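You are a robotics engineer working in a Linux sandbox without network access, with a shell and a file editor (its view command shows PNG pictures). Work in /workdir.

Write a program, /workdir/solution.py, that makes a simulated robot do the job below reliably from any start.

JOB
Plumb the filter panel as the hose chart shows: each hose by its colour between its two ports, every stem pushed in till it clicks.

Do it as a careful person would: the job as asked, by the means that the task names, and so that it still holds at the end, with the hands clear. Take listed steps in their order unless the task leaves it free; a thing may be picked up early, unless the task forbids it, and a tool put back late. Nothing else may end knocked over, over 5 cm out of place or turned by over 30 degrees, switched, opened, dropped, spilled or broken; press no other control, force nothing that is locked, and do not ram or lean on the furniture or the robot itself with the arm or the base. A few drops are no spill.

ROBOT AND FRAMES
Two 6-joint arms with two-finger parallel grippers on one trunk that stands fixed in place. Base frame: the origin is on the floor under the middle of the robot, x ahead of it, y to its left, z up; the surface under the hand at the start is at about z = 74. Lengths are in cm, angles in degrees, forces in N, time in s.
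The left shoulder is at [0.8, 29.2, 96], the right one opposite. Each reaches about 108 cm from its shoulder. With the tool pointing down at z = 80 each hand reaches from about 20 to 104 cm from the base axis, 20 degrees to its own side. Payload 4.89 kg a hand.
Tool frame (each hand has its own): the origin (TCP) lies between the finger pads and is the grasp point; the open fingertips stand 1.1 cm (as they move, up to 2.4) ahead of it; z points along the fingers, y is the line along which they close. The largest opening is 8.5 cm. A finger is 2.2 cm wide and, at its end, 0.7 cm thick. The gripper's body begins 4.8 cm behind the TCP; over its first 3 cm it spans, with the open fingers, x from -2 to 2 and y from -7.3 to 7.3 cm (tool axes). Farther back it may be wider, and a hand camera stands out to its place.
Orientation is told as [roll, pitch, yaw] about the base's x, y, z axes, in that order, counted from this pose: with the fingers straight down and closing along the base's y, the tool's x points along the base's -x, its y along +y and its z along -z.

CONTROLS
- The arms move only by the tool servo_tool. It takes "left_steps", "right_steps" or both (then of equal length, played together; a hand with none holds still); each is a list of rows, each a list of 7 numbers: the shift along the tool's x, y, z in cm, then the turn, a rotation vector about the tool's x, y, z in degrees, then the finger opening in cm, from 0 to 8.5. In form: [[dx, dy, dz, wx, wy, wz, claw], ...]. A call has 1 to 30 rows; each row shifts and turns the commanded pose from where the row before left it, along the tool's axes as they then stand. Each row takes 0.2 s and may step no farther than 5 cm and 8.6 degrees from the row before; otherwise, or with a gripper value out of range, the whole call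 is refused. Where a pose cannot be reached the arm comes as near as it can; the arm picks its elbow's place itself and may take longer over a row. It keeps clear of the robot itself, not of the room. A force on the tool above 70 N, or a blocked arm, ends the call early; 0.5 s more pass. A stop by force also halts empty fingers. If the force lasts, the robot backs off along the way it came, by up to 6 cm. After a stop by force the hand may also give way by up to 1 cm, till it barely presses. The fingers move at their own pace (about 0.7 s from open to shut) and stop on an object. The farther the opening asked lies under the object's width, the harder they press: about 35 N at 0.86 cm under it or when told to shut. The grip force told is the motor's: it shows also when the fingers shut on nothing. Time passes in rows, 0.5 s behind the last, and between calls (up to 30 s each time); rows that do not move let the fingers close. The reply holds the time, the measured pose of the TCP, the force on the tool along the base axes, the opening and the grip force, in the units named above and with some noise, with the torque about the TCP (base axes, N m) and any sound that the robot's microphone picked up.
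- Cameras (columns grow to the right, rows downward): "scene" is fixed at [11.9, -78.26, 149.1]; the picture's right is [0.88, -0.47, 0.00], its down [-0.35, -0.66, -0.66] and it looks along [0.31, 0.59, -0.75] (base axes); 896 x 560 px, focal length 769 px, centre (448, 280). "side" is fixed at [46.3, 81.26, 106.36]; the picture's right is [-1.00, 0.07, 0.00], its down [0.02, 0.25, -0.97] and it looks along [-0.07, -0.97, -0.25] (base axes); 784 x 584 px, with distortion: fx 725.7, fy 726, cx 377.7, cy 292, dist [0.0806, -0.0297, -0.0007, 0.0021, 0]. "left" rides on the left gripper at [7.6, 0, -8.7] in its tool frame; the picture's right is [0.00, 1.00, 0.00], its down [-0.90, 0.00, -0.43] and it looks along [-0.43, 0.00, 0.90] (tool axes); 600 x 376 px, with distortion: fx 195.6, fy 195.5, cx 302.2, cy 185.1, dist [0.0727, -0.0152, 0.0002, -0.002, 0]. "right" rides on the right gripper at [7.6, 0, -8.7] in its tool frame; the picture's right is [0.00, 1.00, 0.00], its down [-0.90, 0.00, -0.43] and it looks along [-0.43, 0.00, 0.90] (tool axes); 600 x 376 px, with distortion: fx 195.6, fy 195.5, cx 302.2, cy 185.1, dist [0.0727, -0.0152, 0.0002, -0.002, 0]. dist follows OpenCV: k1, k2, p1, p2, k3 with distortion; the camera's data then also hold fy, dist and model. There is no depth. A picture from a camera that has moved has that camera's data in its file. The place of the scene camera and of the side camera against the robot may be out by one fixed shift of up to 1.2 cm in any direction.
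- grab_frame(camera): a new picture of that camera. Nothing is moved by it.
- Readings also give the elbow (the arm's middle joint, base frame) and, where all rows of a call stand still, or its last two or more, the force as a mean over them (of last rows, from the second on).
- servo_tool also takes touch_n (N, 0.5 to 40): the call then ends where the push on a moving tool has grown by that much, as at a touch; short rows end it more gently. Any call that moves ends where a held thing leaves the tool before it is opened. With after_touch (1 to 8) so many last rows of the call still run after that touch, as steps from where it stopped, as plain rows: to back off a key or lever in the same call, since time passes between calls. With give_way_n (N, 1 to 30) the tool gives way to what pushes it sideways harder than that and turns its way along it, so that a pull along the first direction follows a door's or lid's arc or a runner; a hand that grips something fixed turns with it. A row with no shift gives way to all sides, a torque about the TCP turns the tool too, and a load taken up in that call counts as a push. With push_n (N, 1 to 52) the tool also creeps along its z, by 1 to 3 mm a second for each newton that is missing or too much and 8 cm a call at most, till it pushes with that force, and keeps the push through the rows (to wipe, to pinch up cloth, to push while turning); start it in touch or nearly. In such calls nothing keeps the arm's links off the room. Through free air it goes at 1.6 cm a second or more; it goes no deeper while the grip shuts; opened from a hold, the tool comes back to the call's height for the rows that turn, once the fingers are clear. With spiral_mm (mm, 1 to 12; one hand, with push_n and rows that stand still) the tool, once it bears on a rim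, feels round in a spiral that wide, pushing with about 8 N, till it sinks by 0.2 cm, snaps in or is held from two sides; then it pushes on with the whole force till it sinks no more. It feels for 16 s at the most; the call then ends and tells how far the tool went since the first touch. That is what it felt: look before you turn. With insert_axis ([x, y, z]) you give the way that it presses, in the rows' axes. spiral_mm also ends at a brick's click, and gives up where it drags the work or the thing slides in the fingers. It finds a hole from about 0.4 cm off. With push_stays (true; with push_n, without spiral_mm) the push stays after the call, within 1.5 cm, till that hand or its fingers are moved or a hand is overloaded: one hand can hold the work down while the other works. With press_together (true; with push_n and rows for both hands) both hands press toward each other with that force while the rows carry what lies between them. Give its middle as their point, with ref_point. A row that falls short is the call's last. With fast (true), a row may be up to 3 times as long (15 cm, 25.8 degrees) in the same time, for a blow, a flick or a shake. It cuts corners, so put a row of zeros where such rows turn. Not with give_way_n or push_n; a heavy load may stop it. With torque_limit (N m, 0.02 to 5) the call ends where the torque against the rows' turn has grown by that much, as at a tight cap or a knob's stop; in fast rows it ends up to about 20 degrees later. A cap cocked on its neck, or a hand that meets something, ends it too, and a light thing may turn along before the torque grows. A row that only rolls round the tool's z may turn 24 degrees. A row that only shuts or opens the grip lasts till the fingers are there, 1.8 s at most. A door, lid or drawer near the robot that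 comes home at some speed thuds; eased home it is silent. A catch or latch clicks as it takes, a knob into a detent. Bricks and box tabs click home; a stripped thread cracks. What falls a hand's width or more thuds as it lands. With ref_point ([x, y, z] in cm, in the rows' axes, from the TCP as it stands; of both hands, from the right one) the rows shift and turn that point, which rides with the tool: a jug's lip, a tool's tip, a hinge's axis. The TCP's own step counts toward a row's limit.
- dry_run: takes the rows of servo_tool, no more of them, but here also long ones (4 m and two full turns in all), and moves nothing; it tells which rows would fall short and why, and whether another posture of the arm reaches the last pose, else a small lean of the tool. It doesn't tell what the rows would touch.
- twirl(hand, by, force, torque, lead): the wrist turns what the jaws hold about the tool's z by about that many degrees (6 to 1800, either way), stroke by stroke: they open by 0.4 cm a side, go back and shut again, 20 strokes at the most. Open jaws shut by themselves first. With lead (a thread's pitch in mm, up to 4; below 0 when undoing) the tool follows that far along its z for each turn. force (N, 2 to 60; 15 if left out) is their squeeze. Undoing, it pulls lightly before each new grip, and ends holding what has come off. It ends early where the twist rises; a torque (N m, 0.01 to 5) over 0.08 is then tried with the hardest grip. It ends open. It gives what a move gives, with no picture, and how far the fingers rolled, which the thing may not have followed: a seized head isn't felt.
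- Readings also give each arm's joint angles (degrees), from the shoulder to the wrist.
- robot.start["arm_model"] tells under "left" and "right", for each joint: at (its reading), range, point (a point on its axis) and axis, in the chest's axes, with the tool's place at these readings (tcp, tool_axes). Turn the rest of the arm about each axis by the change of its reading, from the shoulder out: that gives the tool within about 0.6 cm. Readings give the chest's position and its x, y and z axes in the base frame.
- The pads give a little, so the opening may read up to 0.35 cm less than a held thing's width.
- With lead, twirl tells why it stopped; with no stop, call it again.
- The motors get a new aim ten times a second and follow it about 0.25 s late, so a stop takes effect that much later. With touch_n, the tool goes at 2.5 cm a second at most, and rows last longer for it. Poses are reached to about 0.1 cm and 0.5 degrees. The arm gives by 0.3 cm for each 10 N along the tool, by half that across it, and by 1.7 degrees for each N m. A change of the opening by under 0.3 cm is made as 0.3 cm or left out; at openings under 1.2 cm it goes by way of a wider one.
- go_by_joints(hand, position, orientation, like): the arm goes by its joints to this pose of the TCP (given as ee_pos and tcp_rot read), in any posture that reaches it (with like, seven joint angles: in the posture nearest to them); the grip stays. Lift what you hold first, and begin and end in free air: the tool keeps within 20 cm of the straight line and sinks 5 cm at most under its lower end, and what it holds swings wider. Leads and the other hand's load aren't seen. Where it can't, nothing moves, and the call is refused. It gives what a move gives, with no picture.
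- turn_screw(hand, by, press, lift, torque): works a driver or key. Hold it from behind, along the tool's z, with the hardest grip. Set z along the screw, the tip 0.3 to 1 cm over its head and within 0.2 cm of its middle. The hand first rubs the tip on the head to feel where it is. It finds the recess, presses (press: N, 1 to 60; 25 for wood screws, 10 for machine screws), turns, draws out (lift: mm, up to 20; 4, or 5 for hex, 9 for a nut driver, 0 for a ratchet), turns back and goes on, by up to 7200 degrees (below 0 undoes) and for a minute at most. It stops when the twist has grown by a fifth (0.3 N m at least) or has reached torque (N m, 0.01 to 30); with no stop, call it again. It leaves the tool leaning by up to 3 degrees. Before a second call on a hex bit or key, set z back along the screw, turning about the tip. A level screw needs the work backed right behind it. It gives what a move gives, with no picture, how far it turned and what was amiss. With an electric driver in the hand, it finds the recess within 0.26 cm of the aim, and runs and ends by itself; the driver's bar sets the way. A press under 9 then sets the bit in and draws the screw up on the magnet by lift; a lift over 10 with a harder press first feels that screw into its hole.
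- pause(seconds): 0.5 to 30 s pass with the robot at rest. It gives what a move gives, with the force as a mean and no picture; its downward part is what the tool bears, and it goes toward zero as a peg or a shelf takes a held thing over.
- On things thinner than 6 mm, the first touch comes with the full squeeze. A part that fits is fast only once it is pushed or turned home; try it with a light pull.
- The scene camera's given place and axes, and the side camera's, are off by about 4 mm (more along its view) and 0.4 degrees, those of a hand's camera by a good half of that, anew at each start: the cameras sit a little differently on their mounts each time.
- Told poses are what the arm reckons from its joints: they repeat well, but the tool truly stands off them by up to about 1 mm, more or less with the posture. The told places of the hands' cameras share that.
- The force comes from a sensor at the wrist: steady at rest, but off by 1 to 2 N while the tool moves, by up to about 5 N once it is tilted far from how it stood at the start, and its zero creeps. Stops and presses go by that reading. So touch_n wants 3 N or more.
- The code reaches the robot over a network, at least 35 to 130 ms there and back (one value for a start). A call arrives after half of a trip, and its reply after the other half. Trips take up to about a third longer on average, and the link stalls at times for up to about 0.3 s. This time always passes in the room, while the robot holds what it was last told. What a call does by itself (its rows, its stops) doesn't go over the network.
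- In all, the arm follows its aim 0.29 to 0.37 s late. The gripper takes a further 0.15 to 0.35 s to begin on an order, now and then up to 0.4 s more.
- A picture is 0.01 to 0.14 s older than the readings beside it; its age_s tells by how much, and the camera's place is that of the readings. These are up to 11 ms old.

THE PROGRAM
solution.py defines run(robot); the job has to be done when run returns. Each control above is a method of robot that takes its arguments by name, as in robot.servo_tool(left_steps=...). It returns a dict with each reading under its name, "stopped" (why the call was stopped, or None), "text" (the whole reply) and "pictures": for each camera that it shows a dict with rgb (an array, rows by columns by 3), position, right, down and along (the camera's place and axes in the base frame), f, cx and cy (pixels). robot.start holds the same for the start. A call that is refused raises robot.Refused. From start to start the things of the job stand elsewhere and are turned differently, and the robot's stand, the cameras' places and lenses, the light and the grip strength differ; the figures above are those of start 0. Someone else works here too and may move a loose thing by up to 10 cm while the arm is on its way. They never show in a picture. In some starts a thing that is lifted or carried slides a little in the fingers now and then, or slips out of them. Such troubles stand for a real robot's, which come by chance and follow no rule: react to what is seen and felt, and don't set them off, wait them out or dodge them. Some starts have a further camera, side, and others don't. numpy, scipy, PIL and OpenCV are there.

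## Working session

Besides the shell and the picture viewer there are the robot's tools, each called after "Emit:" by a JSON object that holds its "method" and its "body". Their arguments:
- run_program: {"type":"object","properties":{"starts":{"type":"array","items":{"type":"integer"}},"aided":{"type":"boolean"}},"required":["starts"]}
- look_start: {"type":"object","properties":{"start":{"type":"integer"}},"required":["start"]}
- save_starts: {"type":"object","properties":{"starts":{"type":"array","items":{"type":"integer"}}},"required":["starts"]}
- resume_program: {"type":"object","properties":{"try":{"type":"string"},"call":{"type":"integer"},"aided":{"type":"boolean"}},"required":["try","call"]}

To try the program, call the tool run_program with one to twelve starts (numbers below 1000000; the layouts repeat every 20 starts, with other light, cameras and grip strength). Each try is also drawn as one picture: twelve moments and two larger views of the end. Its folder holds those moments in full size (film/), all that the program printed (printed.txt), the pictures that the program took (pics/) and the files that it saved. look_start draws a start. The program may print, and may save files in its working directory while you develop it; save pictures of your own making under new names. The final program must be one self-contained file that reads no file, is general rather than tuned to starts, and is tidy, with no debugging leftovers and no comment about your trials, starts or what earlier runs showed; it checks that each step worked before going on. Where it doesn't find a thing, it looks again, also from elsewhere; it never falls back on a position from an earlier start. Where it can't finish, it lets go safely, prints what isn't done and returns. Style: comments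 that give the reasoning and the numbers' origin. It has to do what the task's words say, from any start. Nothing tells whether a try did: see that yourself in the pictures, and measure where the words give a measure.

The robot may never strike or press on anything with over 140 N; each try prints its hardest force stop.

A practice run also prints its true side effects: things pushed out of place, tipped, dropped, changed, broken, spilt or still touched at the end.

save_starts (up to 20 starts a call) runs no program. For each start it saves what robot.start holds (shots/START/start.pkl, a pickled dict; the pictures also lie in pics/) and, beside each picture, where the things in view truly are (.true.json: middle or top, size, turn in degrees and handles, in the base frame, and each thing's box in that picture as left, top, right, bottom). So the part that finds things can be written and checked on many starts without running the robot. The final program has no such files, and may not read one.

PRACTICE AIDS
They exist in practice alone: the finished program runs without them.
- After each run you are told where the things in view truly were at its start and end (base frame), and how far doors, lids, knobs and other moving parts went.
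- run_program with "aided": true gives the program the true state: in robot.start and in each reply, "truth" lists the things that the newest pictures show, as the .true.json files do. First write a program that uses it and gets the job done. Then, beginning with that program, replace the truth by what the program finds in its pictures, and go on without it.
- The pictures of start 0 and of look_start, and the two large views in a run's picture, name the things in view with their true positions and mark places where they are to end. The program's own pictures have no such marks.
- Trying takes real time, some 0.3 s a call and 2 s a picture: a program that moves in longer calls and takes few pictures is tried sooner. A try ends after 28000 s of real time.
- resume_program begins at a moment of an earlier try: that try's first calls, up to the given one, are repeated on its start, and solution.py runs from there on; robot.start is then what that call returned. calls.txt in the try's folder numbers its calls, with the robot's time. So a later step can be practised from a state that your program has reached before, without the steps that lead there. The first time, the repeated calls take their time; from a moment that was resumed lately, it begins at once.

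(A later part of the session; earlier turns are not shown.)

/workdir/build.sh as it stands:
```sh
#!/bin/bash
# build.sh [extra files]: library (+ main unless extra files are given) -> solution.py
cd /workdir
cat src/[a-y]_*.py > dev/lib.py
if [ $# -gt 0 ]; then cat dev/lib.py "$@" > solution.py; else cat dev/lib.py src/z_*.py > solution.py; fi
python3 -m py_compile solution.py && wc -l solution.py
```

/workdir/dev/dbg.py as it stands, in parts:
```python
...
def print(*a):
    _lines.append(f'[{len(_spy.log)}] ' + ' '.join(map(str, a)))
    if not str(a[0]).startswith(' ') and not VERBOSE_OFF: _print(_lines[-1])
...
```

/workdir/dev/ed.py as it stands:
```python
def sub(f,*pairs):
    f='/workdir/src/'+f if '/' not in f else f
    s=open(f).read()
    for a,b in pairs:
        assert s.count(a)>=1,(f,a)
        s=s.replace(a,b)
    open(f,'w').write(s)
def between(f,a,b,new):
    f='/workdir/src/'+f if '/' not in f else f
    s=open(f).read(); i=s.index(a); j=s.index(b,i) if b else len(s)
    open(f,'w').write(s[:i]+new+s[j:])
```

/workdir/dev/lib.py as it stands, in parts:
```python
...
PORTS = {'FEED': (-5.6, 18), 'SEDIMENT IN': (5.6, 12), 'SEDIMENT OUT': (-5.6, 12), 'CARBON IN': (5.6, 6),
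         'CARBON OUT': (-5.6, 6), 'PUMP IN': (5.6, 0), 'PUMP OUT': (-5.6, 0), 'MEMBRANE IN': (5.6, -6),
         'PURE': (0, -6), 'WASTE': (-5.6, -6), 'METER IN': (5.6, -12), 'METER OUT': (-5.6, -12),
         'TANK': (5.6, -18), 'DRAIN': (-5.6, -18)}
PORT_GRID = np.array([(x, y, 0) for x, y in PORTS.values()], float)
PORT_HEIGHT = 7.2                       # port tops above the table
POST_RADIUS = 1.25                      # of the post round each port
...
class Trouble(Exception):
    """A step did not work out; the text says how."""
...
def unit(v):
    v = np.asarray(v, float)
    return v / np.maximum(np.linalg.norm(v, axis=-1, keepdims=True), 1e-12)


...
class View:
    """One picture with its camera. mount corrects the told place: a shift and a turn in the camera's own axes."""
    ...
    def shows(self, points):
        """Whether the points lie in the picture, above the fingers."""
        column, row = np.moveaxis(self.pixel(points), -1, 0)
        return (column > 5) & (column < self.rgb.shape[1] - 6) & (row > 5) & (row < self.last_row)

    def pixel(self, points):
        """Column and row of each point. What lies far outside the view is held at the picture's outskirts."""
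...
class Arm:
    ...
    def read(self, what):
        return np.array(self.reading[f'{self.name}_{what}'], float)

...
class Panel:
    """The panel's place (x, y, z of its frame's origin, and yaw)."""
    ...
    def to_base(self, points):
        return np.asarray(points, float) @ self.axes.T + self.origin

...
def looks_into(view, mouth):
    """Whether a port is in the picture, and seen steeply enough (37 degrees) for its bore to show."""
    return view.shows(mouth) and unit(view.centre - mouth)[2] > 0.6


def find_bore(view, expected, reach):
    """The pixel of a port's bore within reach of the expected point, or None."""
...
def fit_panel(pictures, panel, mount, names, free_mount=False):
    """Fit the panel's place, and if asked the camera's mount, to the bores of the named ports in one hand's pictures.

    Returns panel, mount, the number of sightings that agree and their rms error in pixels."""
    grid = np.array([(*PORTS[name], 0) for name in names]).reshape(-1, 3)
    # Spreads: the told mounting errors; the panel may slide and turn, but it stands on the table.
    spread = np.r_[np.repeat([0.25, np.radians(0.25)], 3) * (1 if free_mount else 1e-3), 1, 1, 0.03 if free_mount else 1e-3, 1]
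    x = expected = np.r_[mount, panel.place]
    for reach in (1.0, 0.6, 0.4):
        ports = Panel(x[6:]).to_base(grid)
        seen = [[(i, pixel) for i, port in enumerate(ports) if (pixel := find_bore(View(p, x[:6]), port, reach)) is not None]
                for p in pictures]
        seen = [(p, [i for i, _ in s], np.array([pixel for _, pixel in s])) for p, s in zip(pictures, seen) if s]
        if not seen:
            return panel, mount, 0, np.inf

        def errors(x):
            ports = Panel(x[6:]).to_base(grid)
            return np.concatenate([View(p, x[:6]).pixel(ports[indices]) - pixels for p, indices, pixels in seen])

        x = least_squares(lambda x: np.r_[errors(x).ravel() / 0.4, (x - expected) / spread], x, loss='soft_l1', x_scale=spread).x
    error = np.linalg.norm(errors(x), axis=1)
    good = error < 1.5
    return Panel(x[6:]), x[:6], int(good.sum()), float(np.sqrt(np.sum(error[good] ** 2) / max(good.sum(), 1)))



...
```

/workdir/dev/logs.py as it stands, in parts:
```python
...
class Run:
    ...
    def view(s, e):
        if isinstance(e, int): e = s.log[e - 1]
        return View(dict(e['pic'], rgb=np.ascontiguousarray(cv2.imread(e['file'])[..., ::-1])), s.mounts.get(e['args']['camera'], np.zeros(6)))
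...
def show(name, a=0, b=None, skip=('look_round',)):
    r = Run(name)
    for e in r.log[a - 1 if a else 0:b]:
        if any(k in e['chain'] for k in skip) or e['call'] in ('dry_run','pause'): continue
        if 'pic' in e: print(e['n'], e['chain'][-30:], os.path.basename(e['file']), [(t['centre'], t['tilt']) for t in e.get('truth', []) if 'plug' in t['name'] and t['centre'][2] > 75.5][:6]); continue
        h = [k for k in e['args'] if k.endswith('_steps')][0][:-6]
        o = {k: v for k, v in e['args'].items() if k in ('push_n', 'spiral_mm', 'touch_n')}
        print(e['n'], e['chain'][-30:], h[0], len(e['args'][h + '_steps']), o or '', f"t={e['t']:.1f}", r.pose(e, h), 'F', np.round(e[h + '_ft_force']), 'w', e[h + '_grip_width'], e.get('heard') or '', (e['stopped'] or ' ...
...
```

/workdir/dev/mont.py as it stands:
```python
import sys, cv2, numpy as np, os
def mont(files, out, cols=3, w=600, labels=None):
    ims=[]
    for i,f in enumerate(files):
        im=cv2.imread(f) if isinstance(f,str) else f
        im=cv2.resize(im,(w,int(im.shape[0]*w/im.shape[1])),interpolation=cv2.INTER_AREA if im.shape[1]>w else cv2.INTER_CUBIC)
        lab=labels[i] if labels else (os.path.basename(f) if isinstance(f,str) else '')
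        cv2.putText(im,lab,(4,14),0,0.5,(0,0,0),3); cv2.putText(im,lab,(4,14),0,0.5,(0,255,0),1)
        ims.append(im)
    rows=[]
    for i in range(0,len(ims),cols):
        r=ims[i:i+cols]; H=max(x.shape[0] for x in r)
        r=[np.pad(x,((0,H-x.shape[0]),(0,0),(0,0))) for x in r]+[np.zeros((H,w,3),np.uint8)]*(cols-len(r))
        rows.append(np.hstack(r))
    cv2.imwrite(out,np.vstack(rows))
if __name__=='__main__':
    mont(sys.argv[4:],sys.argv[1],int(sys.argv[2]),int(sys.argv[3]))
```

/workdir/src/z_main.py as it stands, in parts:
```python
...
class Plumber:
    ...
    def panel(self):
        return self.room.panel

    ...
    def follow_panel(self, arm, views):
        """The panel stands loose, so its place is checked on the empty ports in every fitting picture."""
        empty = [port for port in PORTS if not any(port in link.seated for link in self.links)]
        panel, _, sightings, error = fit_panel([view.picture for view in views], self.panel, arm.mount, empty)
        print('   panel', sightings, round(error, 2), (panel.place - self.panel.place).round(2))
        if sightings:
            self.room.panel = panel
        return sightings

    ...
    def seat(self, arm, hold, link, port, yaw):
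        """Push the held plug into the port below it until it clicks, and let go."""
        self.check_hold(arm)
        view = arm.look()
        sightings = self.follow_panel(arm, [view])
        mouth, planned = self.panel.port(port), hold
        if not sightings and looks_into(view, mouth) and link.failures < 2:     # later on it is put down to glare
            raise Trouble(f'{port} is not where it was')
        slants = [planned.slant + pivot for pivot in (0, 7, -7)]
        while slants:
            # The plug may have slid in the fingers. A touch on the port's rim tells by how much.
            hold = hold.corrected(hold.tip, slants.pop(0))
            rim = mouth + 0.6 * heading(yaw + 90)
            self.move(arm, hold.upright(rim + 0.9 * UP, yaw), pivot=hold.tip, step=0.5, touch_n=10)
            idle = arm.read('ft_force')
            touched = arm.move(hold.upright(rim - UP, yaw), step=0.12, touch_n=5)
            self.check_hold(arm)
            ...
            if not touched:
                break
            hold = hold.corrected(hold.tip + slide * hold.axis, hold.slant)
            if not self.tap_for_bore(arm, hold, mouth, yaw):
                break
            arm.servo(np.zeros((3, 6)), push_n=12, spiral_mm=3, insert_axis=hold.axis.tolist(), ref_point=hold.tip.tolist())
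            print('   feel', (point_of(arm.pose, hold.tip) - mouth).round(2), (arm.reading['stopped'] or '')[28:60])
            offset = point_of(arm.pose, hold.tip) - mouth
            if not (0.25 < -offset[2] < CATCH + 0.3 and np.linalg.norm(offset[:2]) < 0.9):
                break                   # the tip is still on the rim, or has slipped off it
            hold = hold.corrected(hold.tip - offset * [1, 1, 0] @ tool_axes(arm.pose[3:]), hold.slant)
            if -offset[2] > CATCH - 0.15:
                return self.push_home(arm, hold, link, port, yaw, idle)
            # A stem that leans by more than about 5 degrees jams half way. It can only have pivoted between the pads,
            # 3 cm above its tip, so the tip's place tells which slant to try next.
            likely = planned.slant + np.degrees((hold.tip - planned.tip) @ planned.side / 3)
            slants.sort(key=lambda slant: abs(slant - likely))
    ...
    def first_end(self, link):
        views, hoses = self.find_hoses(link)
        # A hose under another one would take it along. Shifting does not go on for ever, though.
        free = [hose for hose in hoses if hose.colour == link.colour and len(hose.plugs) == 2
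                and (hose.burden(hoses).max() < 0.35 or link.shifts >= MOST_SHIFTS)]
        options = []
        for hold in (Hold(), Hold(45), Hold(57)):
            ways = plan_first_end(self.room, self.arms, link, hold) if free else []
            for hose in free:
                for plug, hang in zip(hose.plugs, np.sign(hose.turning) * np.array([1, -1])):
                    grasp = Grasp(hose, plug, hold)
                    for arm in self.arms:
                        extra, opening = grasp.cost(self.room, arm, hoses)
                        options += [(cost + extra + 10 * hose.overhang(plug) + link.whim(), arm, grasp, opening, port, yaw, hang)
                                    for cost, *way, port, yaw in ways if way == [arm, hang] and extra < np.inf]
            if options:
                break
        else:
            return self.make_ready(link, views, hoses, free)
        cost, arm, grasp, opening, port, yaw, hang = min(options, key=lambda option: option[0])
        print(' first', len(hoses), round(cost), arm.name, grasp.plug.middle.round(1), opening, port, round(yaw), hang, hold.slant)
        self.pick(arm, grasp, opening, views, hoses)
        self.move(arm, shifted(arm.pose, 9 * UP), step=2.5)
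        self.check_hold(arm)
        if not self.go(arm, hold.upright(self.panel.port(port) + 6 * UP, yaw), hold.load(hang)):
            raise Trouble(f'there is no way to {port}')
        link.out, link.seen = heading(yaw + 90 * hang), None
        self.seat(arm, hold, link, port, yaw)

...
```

View /workdir/runs/048_start47/film.png

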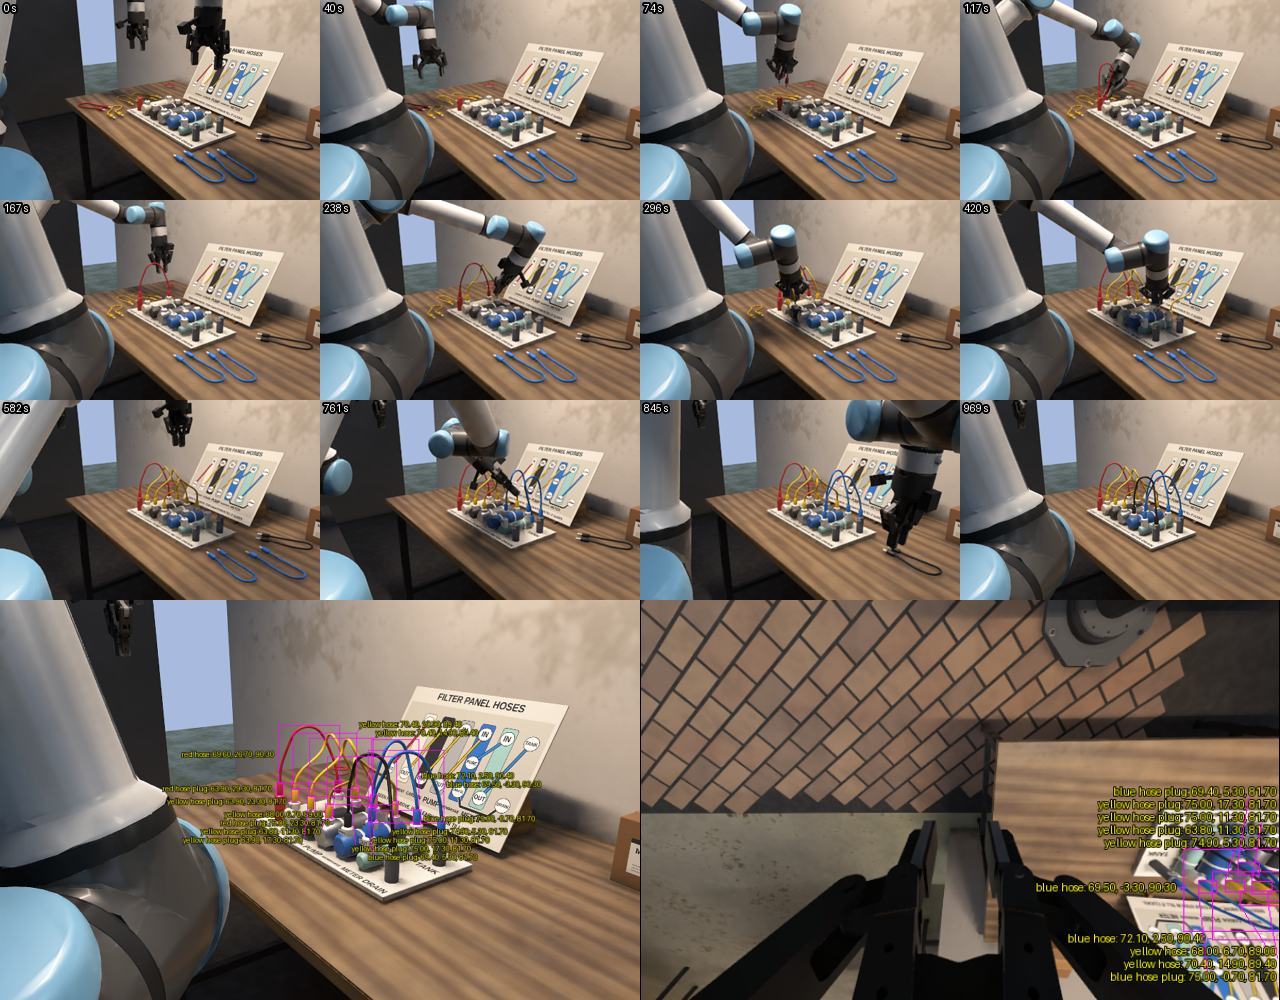

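```bash
cd /workdir/runs; awk -F'[][]' '$2>=325 && $2<=400' 048_start47/lines.txt | cut -c1-170 | grep -v review; echo ======; awk -F'[][]' '$2>=370 && $2<=450' 048_start42/lines.txt | cut -c1-170| grep -v review; echo =====;  awk -F'[][]' '$2>=70 && $2<=150' 048_start43/lines.txt | cut -c1-170 | grep -v "review\|tap"
```

```text
[339]  survey -1 [('blue', 2, 0.0), ('blue', 2, 0.0), ('black', 2, 0.0)]
[339]  first 3 30 right [ 52.4 -11.5  74.7] 3.0 METER IN 120 1.0 33.0
[343]    pick [ 52.4  -11.44  74.72] [-0.03  1.    0.  ]
[352]    panel 1 0.34 [-1.11 -1.21 -0.    1.09]
[354]    rim [-1.04 33.  ] [ 1.  0. -0.]
[354] blue hose PURE - METER IN: the plug does not go into METER IN
[359]    lay [  3.  -35.   -4.7] [  0.  57. -89.]
[365]  ## blue hose PURE - METER IN False 578
[368]    found 0.71 [69.41 11.11 81.22 -0.76]
[377]    panel 20 0.36 [-0.07  0.12  0.    0.57]
[377]  ## blue hose PURE - METER IN True 590
[395]  survey -1 [('blue', 2, 0.0), ('blue', 2, 0.0), ('black', 2, 0.0)]
[395]  first 3 34 right [ 71.8 -22.6  74.7] 3.0 METER IN 120 1.0 33.0
[399]    pick [ 71.77 -22.53  74.72] [0.02 1.   0.  ]
======
[384]  survey -1 [('blue', 2, 0.0), ('black', 2, 0.0)]
[384]  first 2 26 right [ 39.9 -30.9  74.7] 3.0 TANK 4 -1.0 33.0
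[388]    pick [ 39.97 -30.82  74.73] [0.24 0.97 0.  ]
[396]    panel 0 inf [0. 0. 0. 0.]
[396] blue hose METER OUT - TANK: TANK is not where it was
[400]    lay [ -3.  -35.1  -4.7] [  0.  57. -86.]
[406]  ## blue hose METER OUT - TANK False 641
[409]    found 0.66 [57.17 -9.18 81.23  4.04]
[421]    panel 13 0.5 [-0.07 -0.03  0.    0.  ]
[421]  ## blue hose METER OUT - TANK True 656
[439]  survey -1 [('blue', 2, 0.7), ('black', 2, 1.0)]
[439]  shift right blue [ 57.2 -53.2  74.7] 0.3 90 2.2 4
[449]    lay [ -3.5 -36.5  -4.8] [  0.   0. 110.]
=====
[75]    cands [(0.8, 0.72, [0.2, 0.3, -0.2]), (0.8, 0.72, [0.2, 0.3, -0.2]), (0.45, 0.61, [-1.9, -2.2, -2.6]), (0.45, 0.6, [2.0, 0.2, -2.2])]
[75]  hanging left 2 0.8 [48.76 17.36 79.64]
[75]    panel 1 0.0 [ 0.18  0.03  0.   -0.04]
[75]  second 5 (array([  0., -42., -88.]), np.float64(-164.99999999999997))
[78]    cands [(0.78, 0.66, [0.1, 0.0, -0.0]), (0.79, 0.67, [0.0, 0.0, 0.0]), (0.24, 0.45, [-2.1, -2.4, -2.3]), (0.22, 0.36, [1.8, -0.1, -2.0])]
[78]  final [48.8  17.37 79.64] [ 0.01 -0.16 -0.99]
[83]    panel 2 0.1 [-0.21 -0.07  0.    0.13]
[85]    rim [-0.33 33.  ] [-0. -1. -1.]
[105]    feel [-0.71 -0.39 -1.32] : it sank and bears again, or is
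[106]     lean [ 0.   -0.01 -1.35] [-0.  1. 13.] 1.44
[107]     lean [ 0.01 -0.03 -1.36] [ 1.  0. 21.] 1.44
[108]     lean [-0.04 -0.06 -1.57] [ 1. -1. 23.] 1.44
[109]     lean [-0.04 -0.09 -1.8 ] [ 1. -1. 26.] 1.44
[110]     lean [-0.05 -0.1  -1.85] [ 0.  2. 35.] 1.44
[111]     lean [-0.08 -0.11 -1.85] [ 1.  0. 43.] 1.44
[112]    push [-0.06 -0.11 -1.82] 
[116] red hose FEED - SEDIMENT IN: the fingers are 0.0 cm apart instead of 0.6
[119]  ## red hose FEED - SEDIMENT IN False 220
[122]    found 0.8 [54.69 -3.77 81.2   2.16]
[134]    panel 42 0.45 [ 0.02  0.05  0.   -0.18]
[134]  ## red hose FEED - SEDIMENT IN True 237
[141]    cands [(0.69, 0.43, [0.4, 0.1, -0.1]), (0.56, 0.58, [-1.8, -2.4, 1.6]), (0.71, 0.47, [0.4, 0.1, -0.1]), (0.36, 0.44, [2.1, -1.9, 3.9])]
[141]  hanging left 2 0.71 [49.01 17.15 79.77]
[141]    panel 2 0.43 [0.02 0.04 0.   0.01]
[141]  second 6 (array([   6.,  -43., -117.]), np.float64(-164.99999999999997))
[145]    cands [(0.77, 0.7, [0.0, -0.0, 0.1]), (0.77, 0.7, [0.0, -0.0, 0.1]), (0.3, 0.37, [-2.6, -4.6, -1.6])]
[145]  final [49.05 17.11 79.83] [ 0.02 -0.21 -0.98]
[150]    panel 2 0.08 [-0.08 -0.11  0.    0.09]
```

```bash
cd /workdir/runs; grep -h "survey\|shift\|spread\|first\|lay\|:" 048_start44/lines.txt | cut -c1-200; cat ../dev/logs.py; cat ../dev/sv.py
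```

```text
[46]  survey 1 [('red', 2, 0.0), ('yellow', 2, 0.0), ('yellow', 2, 0.0), ('yellow', 2, 0.0)]
[46]  first 4 35 left [48.  22.2 74.8] 3.0 FEED -54 1.0 45
[62]    feel [ 0.01  0.11 -1.11] : it sank and bears again, or is
[90]    feel [ 0.27  0.06 -1.13] : it sank and bears again, or is
[114]  survey 1 [('yellow', 2, 0.0), ('yellow', 2, 0.0), ('yellow', 2, 0.0)]
[114]  first 3 35 left [60.7 12.  76.2] 3.0 SEDIMENT OUT 36 1.0 33.0
[123] yellow hose SEDIMENT OUT - CARBON IN: there is no way to SEDIMENT OUT
[127]    lay [ 1.8 39.9 -4.7] [ 0. 57. 58.]
[166]  survey 1 [('yellow', 2, 0.0), ('yellow', 2, 1.0), ('yellow', 2, 1.0)]
[166]  first 3 45 left [80.5 18.6 74.8] 3.0 SEDIMENT OUT 36 1.0 33.0
[184]    feel [ 0.16  0.04 -1.04] : it sank and bears again, or is
[212]    feel [ 0.03  0.03 -1.06] : it sank and bears again, or is
[236]  survey 1 [('yellow', 2, 1.0), ('yellow', 2, 1.0)]
[236]  shift left yellow [64.9 24.2 74.7] 0.7 33 3.0 3
[248]    lay [14.6 35.1 -4.7] [ 0. 57. 79.]
[270]  survey 1 [('yellow', 2, 0.0), ('yellow', 2, 1.0)]
[270]  first 2 38 left [76.6 25.5 74.7] 3.0 CARBON OUT 36 1.0 33.0
[286]    feel [ 0.04 -0.11 -1.07] : it sank and bears again, or is
[313]    feel [ 0.06 -0.1  -1.12] : it sank and bears again, or is
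[337]  survey 1 [('yellow', 2, 1.0)]
[337]  shift left yellow [65.7 39.4 74.4] 0.3 90 2.2 3
[347]    lay [-2.9 36.2 -4.8] [ 0.  0. 68.]
[369]  survey 1 [('yellow', 2, 1.0)]
[369]  shift left yellow [60.  35.9 75.1] 0.3 90 2.2 3
[379]    lay [-6.7 44.5 -4.8] [  0.   0. -77.]
[401]  survey 1 [('yellow', 2, 1.0)]
[401]  shift left yellow [57.2 42.2 74.8] 0.3 90 2.2 3
[411]    lay [-6.9 44.9 -4.8] [  0.   0. -85.]
[433]  survey 1 [('yellow', 2, 1.0)]
[433]  shift left yellow [57.2 42.5 74.7] 0.3 90 2.2 4
[443]    lay [-6.9 45.  -4.8] [  0.   0. -87.]
[465]  survey 1 [('yellow', 2, 1.0)]
[465]  shift left yellow [57.2 42.1 74.7] 0.3 90 2.2 3
[475]    lay [-5.6 38.9 -4.8] [  0.   0. -88.]
[497]  survey 1 [('yellow', 2, 0.0)]
[497]  shift left yellow [57.3 34.1 74.3] 0.3 90 2.2 0
[507]    lay [-5.9 39.  -4.8] [ 0.  0. 86.]
[529]  survey 1 [('yellow', 2, 0.0)]
[529]  first 1 62 left [57.8 23.1 74.8] 2.2 MEMBRANE IN -159 1.0 33.0
[546]    feel [ 0.19  0.05 -1.14] : it sank and bears again, or is
[573]    feel [-0.02 -0.01 -1.07] ): it sank and bears again, or i
[598]  survey -1 [('blue', 2, 0.9), ('blue', 2, 0.5), ('black', 2, 0.0)]
[598]  shift right blue [ 59.2 -48.   74.3] 0.3 90 2.2 4
[608]    lay [  2.6 -49.3  -4.8] [  0.   0. 101.]
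[630]  survey -1 [('blue', 2, 1.0), ('blue', 2, 0.8), ('black', 2, 0.0)]
[630]  shift right blue [ 40.  -46.9  74.7] 0.7 55 3.0 4
[641]    lay [ -1.5 -44.8  -4.4] [  0.  35. -48.]
[663]  survey -1 [('blue', 2, 0.9), ('blue', 2, 0.3), ('black', 2, 0.0)]
[663]  first 3 35 right [ 47.9 -46.9  74.8] 3.0 METER IN 111 1.0 33.0
[679]    feel [ 0.06  0.07 -1.11] ): it sank and bears again, or i
[730]    feel [-0.04  0.07 -1.1 ] ): it sank and bears again, or i
[754]  survey -1 [('blue', 2, 0.0), ('black', 2, 0.0)]
[754]  first 2 24 right [ 44.9 -36.7  74.7] 3.0 TANK 81 1.0 33.0
[770]    feel [ 0.05  0.04 -1.09] ): it sank and bears again, or i
[796]    feel [ 0.05  0.02 -1.11] ): it sank and bears again, or i
[820]  survey -1 [('black', 2, 0.0)]
[820]  first 1 28 right [ 68.  -32.2  74.8] 3.0 DRAIN 66 1.0 33.0
[836]    feel [ 0.03 -0.04 -1.1 ] ): it sank and bears again, or i
[861]    feel [ 0.07 -0.   -1.1 ] ): it sank and bears again, or i
from lib import *
import pickle, json, glob, time, os
from mont import mont
np.set_printoptions(linewidth=200, suppress=True, precision=2)
class Run:
    def __init__(s, name):
        s.dir = f'/workdir/runs/{name}'; s.__dict__.update(pickle.load(open(s.dir + '/log.pkl', 'rb')))
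        s.P = Panel(s.panel); s.pics = [e for e in s.log if 'pic' in e]
        s.files = sorted((f for f in glob.glob(s.dir + '/pics/*.png') if not os.path.basename(f).startswith('000_')), key=lambda f: int(os.path.basename(f).split('_')[0]))
        for e, f in zip(s.pics, s.files): e['file'] = f
    def view(s, e):
        if isinstance(e, int): e = s.log[e - 1]
        return View(dict(e['pic'], rgb=np.ascontiguousarray(cv2.imread(e['file'])[..., ::-1])), s.mounts.get(e['args']['camera'], np.zeros(6)))
    def pose(s, e, arm): return np.r_[e[arm + '_ee_pos'], e[arm + '_tcp_rot']]
def draw_plug(im, v, p, k=1, col=(0, 255, 0), off=(0, 0)):
    for q in (p.tip, p.middle + SHOULDER * p.axis, p.root): cv2.circle(im, tuple((((v.pixel(q) - off) + .5) * k).astype(int)), 2, col, -1)
def show(name, a=0, b=None, skip=('look_round',)):
    r = Run(name)
    for e in r.log[a - 1 if a else 0:b]:
        if any(k in e['chain'] for k in skip) or e['call'] in ('dry_run','pause'): continue
        if 'pic' in e: print(e['n'], e['chain'][-30:], os.path.basename(e['file']), [(t['centre'], t['tilt']) for t in e.get('truth', []) if 'plug' in t['name'] and t['centre'][2] > 75.5][:6]); continue
        h = [k for k in e['args'] if k.endswith('_steps')][0][:-6]
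        o = {k: v for k, v in e['args'].items() if k in ('push_n', 'spiral_mm', 'touch_n')}
        print(e['n'], e['chain'][-30:], h[0], len(e['args'][h + '_steps']), o or '', f"t={e['t']:.1f}", r.pose(e, h), 'F', np.round(e[h + '_ft_force']), 'w', e[h + '_grip_width'], e.get('heard') or '', (e['stopped'] or '')[28:110])
if __name__ == '__main__':
    import sys; show(sys.argv[1], *map(int, sys.argv[2:]))
"""sv.py RUN:N ... : mosaic of the survey that ends at call N, with the traced hoses"""
from logs import *
import sys
from t10 import draw
def survey_views(r,n):
    es=[e for e in r.pics if e['n']<=n and 'survey' in e['chain']]
    out=[es[-1]]
    for e in es[-2::-1]:
        if out[0]['n']-e['n']>4: break
        out.insert(0,e)
    return out
class Rob:
    def __init__(s,r): s.start=r.start
def room_of(r):
    arms=[Arm(Rob(r),'left'),Arm(Rob(r),'right')]
    return Room(arms,r.P,r.chart)
def survey(r,n):
    es=survey_views(r,n); V=[r.view(e) for e in es]; P=r.P; sd=1 if es[0]['args']['camera']=='left' else -1
    places = np.vstack([level_grid([0, 29*sd, z - PORT_HEIGHT], (36, 28), 0.3).reshape(-1, 3) for z in (0.7,1.6)])
    places = P.to_base(places[(np.abs(places[:, :2]) > [8.5, 15]).any(1)])
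    above = room_of(r).distance(places)
    return es,V,search_hoses(V, places[(above > 0.4) & (above < 1.7)], P.table),sd
if __name__=='__main__':
  ims=[]
  for a in sys.argv[1:]:
    name,n=a.split(':'); r=Run(name); es,V,H,sd=survey(r,int(n)); P=r.P
    print(a,[(h.colour,round(float(h.score),2),[p.middle.round(1).tolist() for p in h.plugs]) for h in H])
    ims+=[draw(P,V,H,sd)]
    mont([e['file'] for e in es],'../v/b.png',3,600)
  mont(ims,'../v/a.png',min(5,len(ims)),380,sys.argv[1:])
```

```bash
cd /workdir/dev; ./../build.sh src/z_main.py dev/dbg.py >/dev/null; cat > t54.py <<'E'
from logs import *
import sys
ims=[]
for a in sys.argv[1:]:
    name,n,port=a.split(':'); r=Run(name); n=int(n); port=port.replace('_',' ')
    e=[e for e in r.pics if e['n']<=n][-1]; v=r.view(e)
    im=cv2.resize(cv2.imread(e['file'])[20:300,120:480],None,fx=2.5,fy=2.5,interpolation=cv2.INTER_CUBIC)
    for k in PORTS:
        m=r.P.port(k)
        if v.shows(m):
            px=(v.pixel(m)-[120,20]+.5)*2.5
            cv2.circle(im,tuple(px.astype(int)),22,(0,255,0) if looks_into(v,m) else (0,0,255),1)
            f=find_bore(v,m,1.0)
            print(a,k,looks_into(v,m),round(float(unit(v.centre-m)[2]),2),v.pixel(m).round(),None if f is None else (f-v.pixel(m)).round(1))
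    ims.append(im)
cv2.imwrite('../v/a.png',np.hstack(ims))
E
python3 t54.py 048_start47:352:METER_IN 048_start42:396:TANK
```

```text
048_start47:352:METER_IN CARBON IN False 0.42 [244. 204.] None
048_start47:352:METER_IN PUMP IN False 0.49 [256. 188.] None
048_start47:352:METER_IN PUMP OUT False 0.43 [324. 206.] None
048_start47:352:METER_IN MEMBRANE IN False 0.6 [274. 165.] None
048_start47:352:METER_IN PURE False 0.55 [315. 178.] None
048_start47:352:METER_IN WASTE False 0.49 [349. 190.] None
048_start47:352:METER_IN METER IN True 0.73 [301. 130.] [0.2 0. ]
048_start47:352:METER_IN METER OUT False 0.55 [385. 167.] None
048_start47:352:METER_IN TANK True 0.86 [345.  70.] [19.9 -9.2]
048_start47:352:METER_IN DRAIN False 0.6 [441. 133.] None
048_start42:396:TANK CARBON IN False 0.45 [574. 132.] None
048_start42:396:TANK PUMP IN False 0.53 [501. 133.] None
048_start42:396:TANK MEMBRANE IN True 0.61 [431. 134.] None
048_start42:396:TANK PURE True 0.7 [481.  70.] None
048_start42:396:TANK METER IN True 0.69 [365. 134.] None
048_start42:396:TANK TANK True 0.72 [301. 135.] None
```

View /workdir/v/a.png

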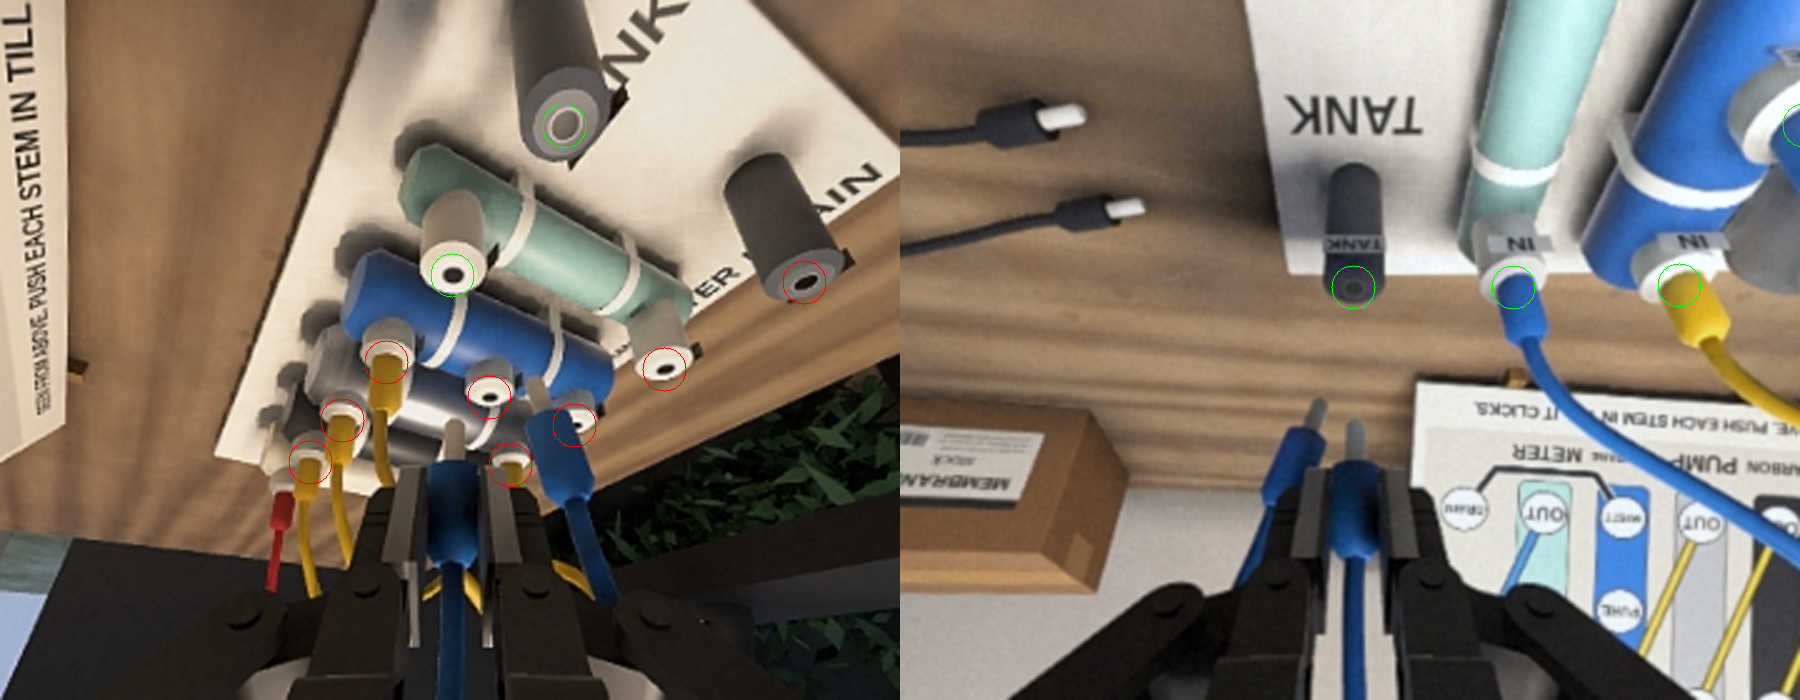

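```bash
cd /workdir/runs; python3 - <<'E'
import glob,re,numpy as np
ok=[];bad=[];big=[]
for f in sorted(glob.glob('0[34]*/lines.txt')):
    L=open(f).read().split('\n')
    for i,l in enumerate(L):
        if ' feel [' in l:
            v=np.array(re.search(r'feel \[(.*?)\]',l).group(1).split(),float)
            nxt=[x for x in L[i+1:i+9] if ' push [' in x or ' rim ' in x or '##' in x]
            (ok if nxt and 'snap' in nxt[0] else bad).append((v,f[:11],l[:6]))
        m=re.search(r' panel (\d+) (\S+) \[(.*?)\]',l)
        if m:
            v=np.array(m.group(3).split(),float)
            if np.hypot(v[0],v[1])>0.33 or m.group(1)=='0': big.append((f[:11],l))
V=np.array([v for v,*_ in ok]); print(len(V),np.percentile(-V[:,2],[0,1,5,50,95,99,100]),np.percentile(np.hypot(V[:,0],V[:,1]),[50,95,99,100]))
print([b for b in bad if b[0][2]<-0.85])
print(len(big)); 
for b in big:
    if b[0]>='042': print(b)
E
cd ../dev; python3 - <<'E'
from logs import *
r=Run('048_start43')
for n in (75,78,80,81):
    e=r.log[n-1]
    print(n,e['chain'],[(t['centre'],t['tilt']) for t in e.get('truth',[]) if 'red hose plug' in t['name']])
show('048_start43',78,86)
E
```

```text
569 [0.23  0.92  0.97  1.1   1.202 1.36  1.45 ] [0.10198039 0.34773012 0.51631565 0.74431176]
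[(array([-0.04, -0.66, -1.76]), '030_start2/', '[257] '), (array([-0.12, -0.69, -1.5 ]), '030_start2/', '[296] '), (array([ 0.32, -0.7 , -1.79]), '030_start2/', '[350] '), (array([ 0.22, -0.54, -1.67]), '030_start2/', '[424] '), (array([ 0.41, -0.6 , -1.53]), '030_start2/', '[478] '), (array([ 0.45, -0.7 , -1.73]), '030_start2/', '[536] '), (array([ 0.27, -0.46, -1.68]), '030_start2/', '[539] '), (array([ 0.25, -0.86, -1.72]), '030_start2/', '[619] '), (array([ 0.35,  0.61, -0.89]), '030_start2/', '[622] '), (array([-0.26, -0.96, -1.76]), '030_start2/', '[700] '), (array([ 0.15,  0.52, -1.49]), '030_start6/', '[143] '), (array([-0.1 ,  0.31, -0.92]), '030_start6/', '[294] '), (array([ 0.32, -0.65, -1.38]), '030_start6/', '[426] '), (array([ 0.62,  0.21, -1.06]), '030_start9/', '[153] '), (array([-0.22, -0.  , -1.03]), '031_start0/', '[82]  '), (array([-0.17, -0.04, -1.61]), '031_start0/', '[726] '), (array([-0.19, -0.27, -1.  ]), '031_start13', '[349] '), (array([ 0.22, -0.58, -0.92]), '031_start13', '[533] '), (array([ 1.07,  0.04, -1.32]), '031_start2/', '[467] '), (array([-0.41, -0.15, -0.86]), '031_start2/', '[603] '), (array([-0.18,  0.05, -1.06]), '031_start2/', '[733] '), (array([ 0.13,  0.15, -1.06]), '031_start3/', '[133] '), (array([ 0.1 ,  0.11, -1.1 ]), '031_start3/', '[222] '), (array([-0.19, -0.11, -0.9 ]), '031_start3/', '[768] '), (array([ 0.05, -0.04, -1.08]), '031_start5/', '[65]  '), (array([ 0.05,  0.06, -1.07]), '031_start5/', '[603] '), (array([-0.06, -0.71, -1.34]), '031_start5/', '[641] '), (array([-0.42, -0.63, -1.41]), '031_start5/', '[724] '), (array([ 0.18,  0.08, -0.9 ]), '031_start5/', '[859] '), (array([ 0.28, -0.95, -1.14]), '031_start6/', '[79]  '), (array([ 0.59, -0.59, -0.9 ]), '031_start7/', '[364] '), (array([ 0.67, -0.74, -1.05]), '031_start7/',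 '[432] '), (array([ 0.07, -0.01, -0.94]), '031_start9/', '[176] '), (array([ 0.14, -0.01, -1.08]), '031_start9/', '[693] '), (array([-0.05, -0.01, -0.96]), '032_start3/', '[361] '), (array([-0.72, -1.2 , -1.45]), '032_start5/', '[243] '), (array([-0.23, -0.81, -1.62]), '032_start5/', '[391] '), (array([ 0.62,  0.33, -1.46]), '032_start9/', '[62]  '), (array([ 0.43,  0.2 , -0.9 ]), '034_start1/', '[535] '), (array([ 0.32, -0.12, -0.88]), '034_start1/', '[672] '), (array([-0.38, -0.9 , -1.54]), '034_start5/', '[189] '), (array([-0.36, -0.82, -1.51]), '034_start5/', '[309] '), (array([-0.24, -0.86, -1.56]), '034_start5/', '[430] '), (array([ 0.07,  0.06, -1.12]), '036_start10', '[337] '), (array([-0.6 , -0.9 , -1.12]), '042_start27', '[628] '), (array([-0.71, -0.39, -1.32]), '048_start43', '[105] ')]
94
('042_start28', '[568]    panel 0 inf [0. 0. 0. 0.]')
('042_start28', '[618]    panel 0 inf [0. 0. 0. 0.]')
('042_start31', '[481]    panel 0 inf [0. 0. 0. 0.]')
('042_start31', '[516]    panel 0 inf [0. 0. 0. 0.]')
('042_start32', '[538]    panel 0 inf [0. 0. 0. 0.]')
('042_start35', '[207]    panel 0 inf [0. 0. 0. 0.]')
('042_start35', '[495]    panel 0 inf [0. 0. 0. 0.]')
('042_start35', '[528]    panel 0 inf [0. 0. 0. 0.]')
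('042_start36', '[346]    panel 1 0.5 [-0.28 -0.21  0.    1.47]')
('042_start36', '[355]    panel 4 0.68 [ 0.36  0.17  0.   -1.56]')
('042_start36', '[494]    panel 0 inf [0. 0. 0. 0.]')
('042_start36', '[555]    panel 0 inf [0. 0. 0. 0.]')
('042_start37', '[58]    panel 0 inf [0. 0. 0. 0.]')
('042_start37', '[489]    panel 0 inf [0. 0. 0. 0.]')
('042_start37', '[535]    panel 0 inf [0. 0. 0. 0.]')
('042_start39', '[491]    panel 0 inf [0. 0. 0. 0.]')
('042_start39', '[526]    panel 0 inf [0. 0. 0. 0.]')
('048_start40', '[518]    panel 0 inf [0. 0. 0. 0.]')
('048_start41', '[652]    panel 0 inf [0. 0. 0. 0.]')
('048_start42', '[213]    panel 0 inf [0. 0. 0. 0.]')
('048_start42', '[347]    panel 1 0.72 [-0.22 -0.27  0.    1.28]')
('048_start42', '[356]    panel 3 0.11 [ 0.28  0.21  0.   -1.23]')
('048_start42', '[396]    panel 0 inf [0. 0. 0. 0.]')
('048_start42', '[622]    panel 0 inf [0. 0. 0. 0.]')
('048_start43', '[58]    panel 0 inf [0. 0. 0. 0.]')
('048_start43', '[597]    panel 0 inf [0. 0. 0. 0.]')
('048_start44', '[881]    panel 0 inf [0. 0. 0. 0.]')
('048_start45', '[276]    panel 0 inf [0. 0. 0. 0.]')
('048_start45', '[580]    panel 0 inf [0. 0. 0. 0.]')
('048_start47', '[352]    panel 1 0.34 [-1.11 -1.21 -0.    1.09]')
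('048_start47', '[593]    panel 0 inf [0. 0. 0. 0.]')
('048_start47', '[623]    panel 0 inf [0. 0. 0. 0.]')
('048_start67', '[590]    panel 0 inf [0. 0. 0. 0.]')
('048_start67', '[620]    panel 0 inf [0. 0. 0. 0.]')
75 second_end/find_hanging/look_round/look [([48.8, 17.4, 79.8], 12), ([48.7, 14.3, 81.7], 1)]
78 second_end/look [([48.8, 17.4, 79.8], 12), ([48.7, 14.3, 81.7], 1)]
80 second_end/take/grip [([48.9, 16.9, 80.0], 12), ([48.7, 14.3, 81.7], 1)]
81 second_end/take/check_hold/look [([48.9, 16.9, 80.0], 12), ([48.7, 14.3, 81.7], 1)]
78 second_end/look 092_left.png [([48.8, 17.4, 79.8], 12), ([48.7, 14.3, 81.7], 1)]
79 second_end/take l 12 {'touch_n': 6} t=126.5 [ 48.74  18.97  82.12   0.2  -42.7  -88.8 ] F [ 0. -1.  1.] w 3.0  
80 second_end/take/grip l 1  t=128.0 [ 48.76  18.99  82.12   0.3  -42.7  -88.8 ] F [-0. -1.  1.] w 1.44  
81 econd_end/take/check_hold/look 096_left.png [([48.9, 16.9, 80.0], 12), ([48.7, 14.3, 81.7], 1)]
82 second_end l 20  t=132.7 [  61.45    8.98   90.05   -0.2   -33.   -164.6 ] F [ 0. -0. -2.] w 1.44  
83 second_end/seat/look 098_left.png [([59.9, 8.5, 87.5], 2), ([48.7, 14.3, 81.7], 1)]
84 second_end/seat l 7 {'touch_n': 10} t=134.9 [  61.37    8.27   86.8    -0.2   -33.1  -165.  ] F [ 0. -0. -1.] w 1.44  
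85 second_end/seat l 15 {'touch_n': 5} t=138.2 [  61.26    8.24   85.68   -0.1   -33.2  -165.  ] F [-0. -1. -1.] w 1.44  ): the force on the tool changed by as much as was asked; the commanded pose now l
86 second_end/seat/tap_for_bore l 17 {'touch_n': 5} t=141.7 [  61.25    8.92   85.78    0.3   -32.7  -165.3 ] F [ 0. -1. -1.] w 1.44  ): the force on the tool changed by as much as was asked; the commanded pose now l
```

```bash
cd /workdir/dev; cat > t55.py <<'E'
from logs import *
from sv import room_of, Rob
import sys
for name in sys.argv[1:]:
    r=Run(name)
    for f in r.fails:
        print(name,f['n'],f['arm'],f['start'].round(1),f['goal'].round(1),len(f['load']),r.log[f['n']-1]['call'],r.log[f['n']-1]['chain'][-30:])
E
python3 t55.py 048_start4{0,1,2,3,4,5,7} 048_start67; python3 logs.py 048_start44 115 130; grep -n "^123\b\|^ *123" ../runs/048_start44/calls.txt | cut -c1-400
```

```text
048_start44 123 left [62.6 13.9 86.5  0.5 68.7 44.2] [ 52.4   7.1  91.8   0.  -33.   36.3] 26 grab_frame first_end/check_hold/look
115 first_end/pick/grip l 1  t=179.9 [73.32 19.77 90.3  -0.3   8.1  81.1 ] F [-0.  0. -0.] w 3.01  
117 first_end/pick/go l 11  t=182.9 [62.75 13.87 82.58  0.3  65.   44.4 ] F [-1.  0. -2.] w 3.01  
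118 irst_end/pick/look_closer/look 140_left.png [([65.0, 6.5, 81.7], 0), ([54.8, 14.1, 81.7], 1), ([60.8, 12.0, 76.3], 98)]
119 first_end/pick/take l 11 {'touch_n': 6} t=186.0 [62.67 13.86 77.5   0.4  68.7  44.1 ] F [-1.  0. -1.] w 3.01  
120 first_end/pick/take/grip l 1  t=187.3 [62.67 13.86 77.49  0.5  68.7  44.1 ] F [-1.  1. -2.] w 1.44  
121 _end/pick/take/check_hold/look 143_left.png [([65.0, 6.5, 81.7], 0), ([54.8, 14.1, 81.7], 1), ([60.8, 12.1, 76.3], 98)]
122 first_end l 4  t=188.9 [62.62 13.89 86.5   0.5  68.7  44.2 ] F [-1.  1. -2.] w 1.44  
123 first_end/check_hold/look 145_left.png [([65.0, 6.5, 81.7], 0), ([54.8, 14.1, 81.7], 1), ([60.7, 12.1, 85.3], 99)]
124 recover/grip l 1  t=190.3 [62.63 13.88 86.49  0.4  68.7  44.1 ] F [-0.  1. -2.] w 1.44  
125 recover l 3  t=191.6 [62.62 13.86 90.51  0.4  68.7  44.1 ] F [-1.  0. -3.] w 1.44  
127 recover/lay_down/go l 8  t=194.2 [65.26 34.57 82.55 -0.4  56.8  57.1 ] F [-2. -0. -2.] w 1.44  
128 cover/lay_down/check_hold/look 151_left.png [([65.0, 6.5, 81.7], 0), ([54.8, 14.1, 81.7], 1), ([64.0, 32.6, 80.8], 87)]
129 recover/lay_down l 11 {'touch_n': 8} t=197.6 [65.32 34.54 76.8  -0.4  57.   57.5 ] F [-2. -0.  1.] w 1.44  ): the force on the tool changed by as much as was asked; the commanded pose now l
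130 recover/lay_down/grip l 1  t=198.9 [65.31 34.54 76.82  0.5  56.9  58.2 ] F [-2.  0. -0.] w 2.42  
123:123 189.0 s grab_frame
```

```bash
cd /workdir/dev; cat > t56.py <<'E'
"""things that moved while no hand was near; first pick's place against the start truth"""
from logs import *
import sys,collections
for d in sorted(glob.glob('../runs/04[28]_*')):
    name=os.path.basename(d); r=Run(name)
    first={}
    for t in r.start.get('truth',[]): first.setdefault(t['name'],[]).append(t['centre'])
    other=collections.defaultdict(list)
    for e in r.log:
        if 'pic' in e:
            for t in e.get('truth',[]):
                if 'hose' not in t['name']: other[t['name']].append(t['centre'])
    mv={k:round(float(np.ptp(np.array(v),axis=0).max()),1) for k,v in other.items() if np.ptp(np.array(v),axis=0).max()>0.3}
    # lying plugs at the first pick that were not there at the start
    n=[e['n'] for e in r.log if 'look_closer' in e['chain']]
    odd=[]
    for e in r.log:
        if 'pic' in e and e['n']<=n[0]:
            for t in e.get('truth',[]):
                if t['name'] in ('red hose plug','yellow hose plug') and t['name'] in first and min(np.linalg.norm(np.array(t['centre'])-c) for c in first[t['name']])>0.5: odd.append((e['n'],t['centre']))
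    print(name,mv,odd[:2],[l[:60] for l in open(d+'/lines.txt') if 'no longer' in l or 'apart' in l])
E
python3 t56.py
```

```text
042_start27 {} [] ['[289] yellow hose PUMP OUT - MEMBRANE IN: the fingers are 0.', '[325] yellow hose PUMP OUT - MEMBRANE IN: the fingers are 0.']
042_start28 {} [] []
042_start31 {} [] []
042_start32 {} [] []
042_start35 {} [] []
042_start36 {} [] []
042_start37 {} [] []
042_start39 {} [] []
048_start40 {} [] []
048_start41 {} [] []
048_start42 {} [] []
048_start43 {} [] ['[116] red hose FEED - SEDIMENT IN: the fingers are 0.0 cm ap']
048_start44 {} [] []
048_start45 {} [] []
048_start47 {} [] []
048_start67 {} [] []
```

```bash
cd /workdir; python3 - <<'E'
import sys; sys.path.insert(0,'dev')
from ed import sub
sub('src/a_head.py',
("""PORT_HEIGHT = 7.2 ""","""DARK_PORTS = ('TANK', 'DRAIN')          # their tops are dark grey, so shade or glare can hide their bores
PORT_HEIGHT = 7.2 """))
sub('src/d_panel.py',
("""        ports = Panel(x[6:]).to_base(grid)
        seen = [[(i, pixel) for i, port in enumerate(ports) if (pixel := find_bore(View(p, x[:6]), port, reach)) is not None]
                for p in pictures]
""","""        # Further out from a dark port, the edge of its post could pass for the bore.
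        ports = list(zip(Panel(x[6:]).to_base(grid), [min(reach, 0.5) if name in DARK_PORTS else reach for name in names]))
        seen = [[(i, pixel) for i, port in enumerate(ports) if (pixel := find_bore(View(p, x[:6]), *port)) is not None]
                for p in pictures]
"""))
sub('src/z_main.py',
("""        if not sightings and looks_into(view, mouth) and link.failures < 2:     # later on it is put down to glare
            raise Trouble(f'{port} is not where it was')
""","""        if not sightings and looks_into(view, mouth) and port not in DARK_PORTS and link.failures < 2:
            raise Trouble(f'{port} is not where it was')        # after that it is put down to glare
"""),
("np.linalg.norm(offset[:2]) < 0.9)","np.linalg.norm(offset[:2]) < 0.75)"),
("""        panel, _, sightings, error = fit_panel([view.picture for view in views], self.panel, arm.mount, empty)
        print('   panel', sightings, round(error, 2), (panel.place - self.panel.place).round(2))
""","""        panel, _, sightings, _ = fit_panel([view.picture for view in views], self.panel, arm.mount, empty)
        print('   panel', sightings, round(_, 2), (panel.place - self.panel.place).round(2))
"""),
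("""        cost, arm, grasp, opening, port, yaw, hang = min(options, key=lambda option: option[0])
        print(' first', len(hoses), round(cost), arm.name,""","""        _, arm, grasp, opening, port, yaw, hang = min(options, key=lambda option: option[0])
        print(' first', len(hoses), round(_), arm.name,"""))
E
cat > build.sh <<'E'
#!/bin/bash
# build.sh [extra files]: library + extra files -> solution.py; without any, the clean program (no lines that print(' ...)
cd /workdir
cat src/[a-y]_*.py > dev/lib.py
if [ $# -gt 0 ]; then cat dev/lib.py "$@" > solution.py; else cat dev/lib.py src/z_*.py | grep -v "^ *print(' " | python3 -c "
import sys,re; sys.stdout.write(re.sub(r'\n{4,}', '\n\n\n', sys.stdin.read()))" > solution.py; fi
python3 -m py_compile solution.py && wc -l solution.py
E
./build.sh; grep -n "print(" solution.py; awk 'length>130' solution.py | wc -l; awk 'length>120' solution.py | wc -l; cp solution.py v/sol_049.py
```

```text
1741 solution.py
1717:                print(f'{link or "last check"}: {trouble}')
1731:                print(f'Not done: {link}')
1740:        print(f'The job is not finished: {trouble}')
29
102
```

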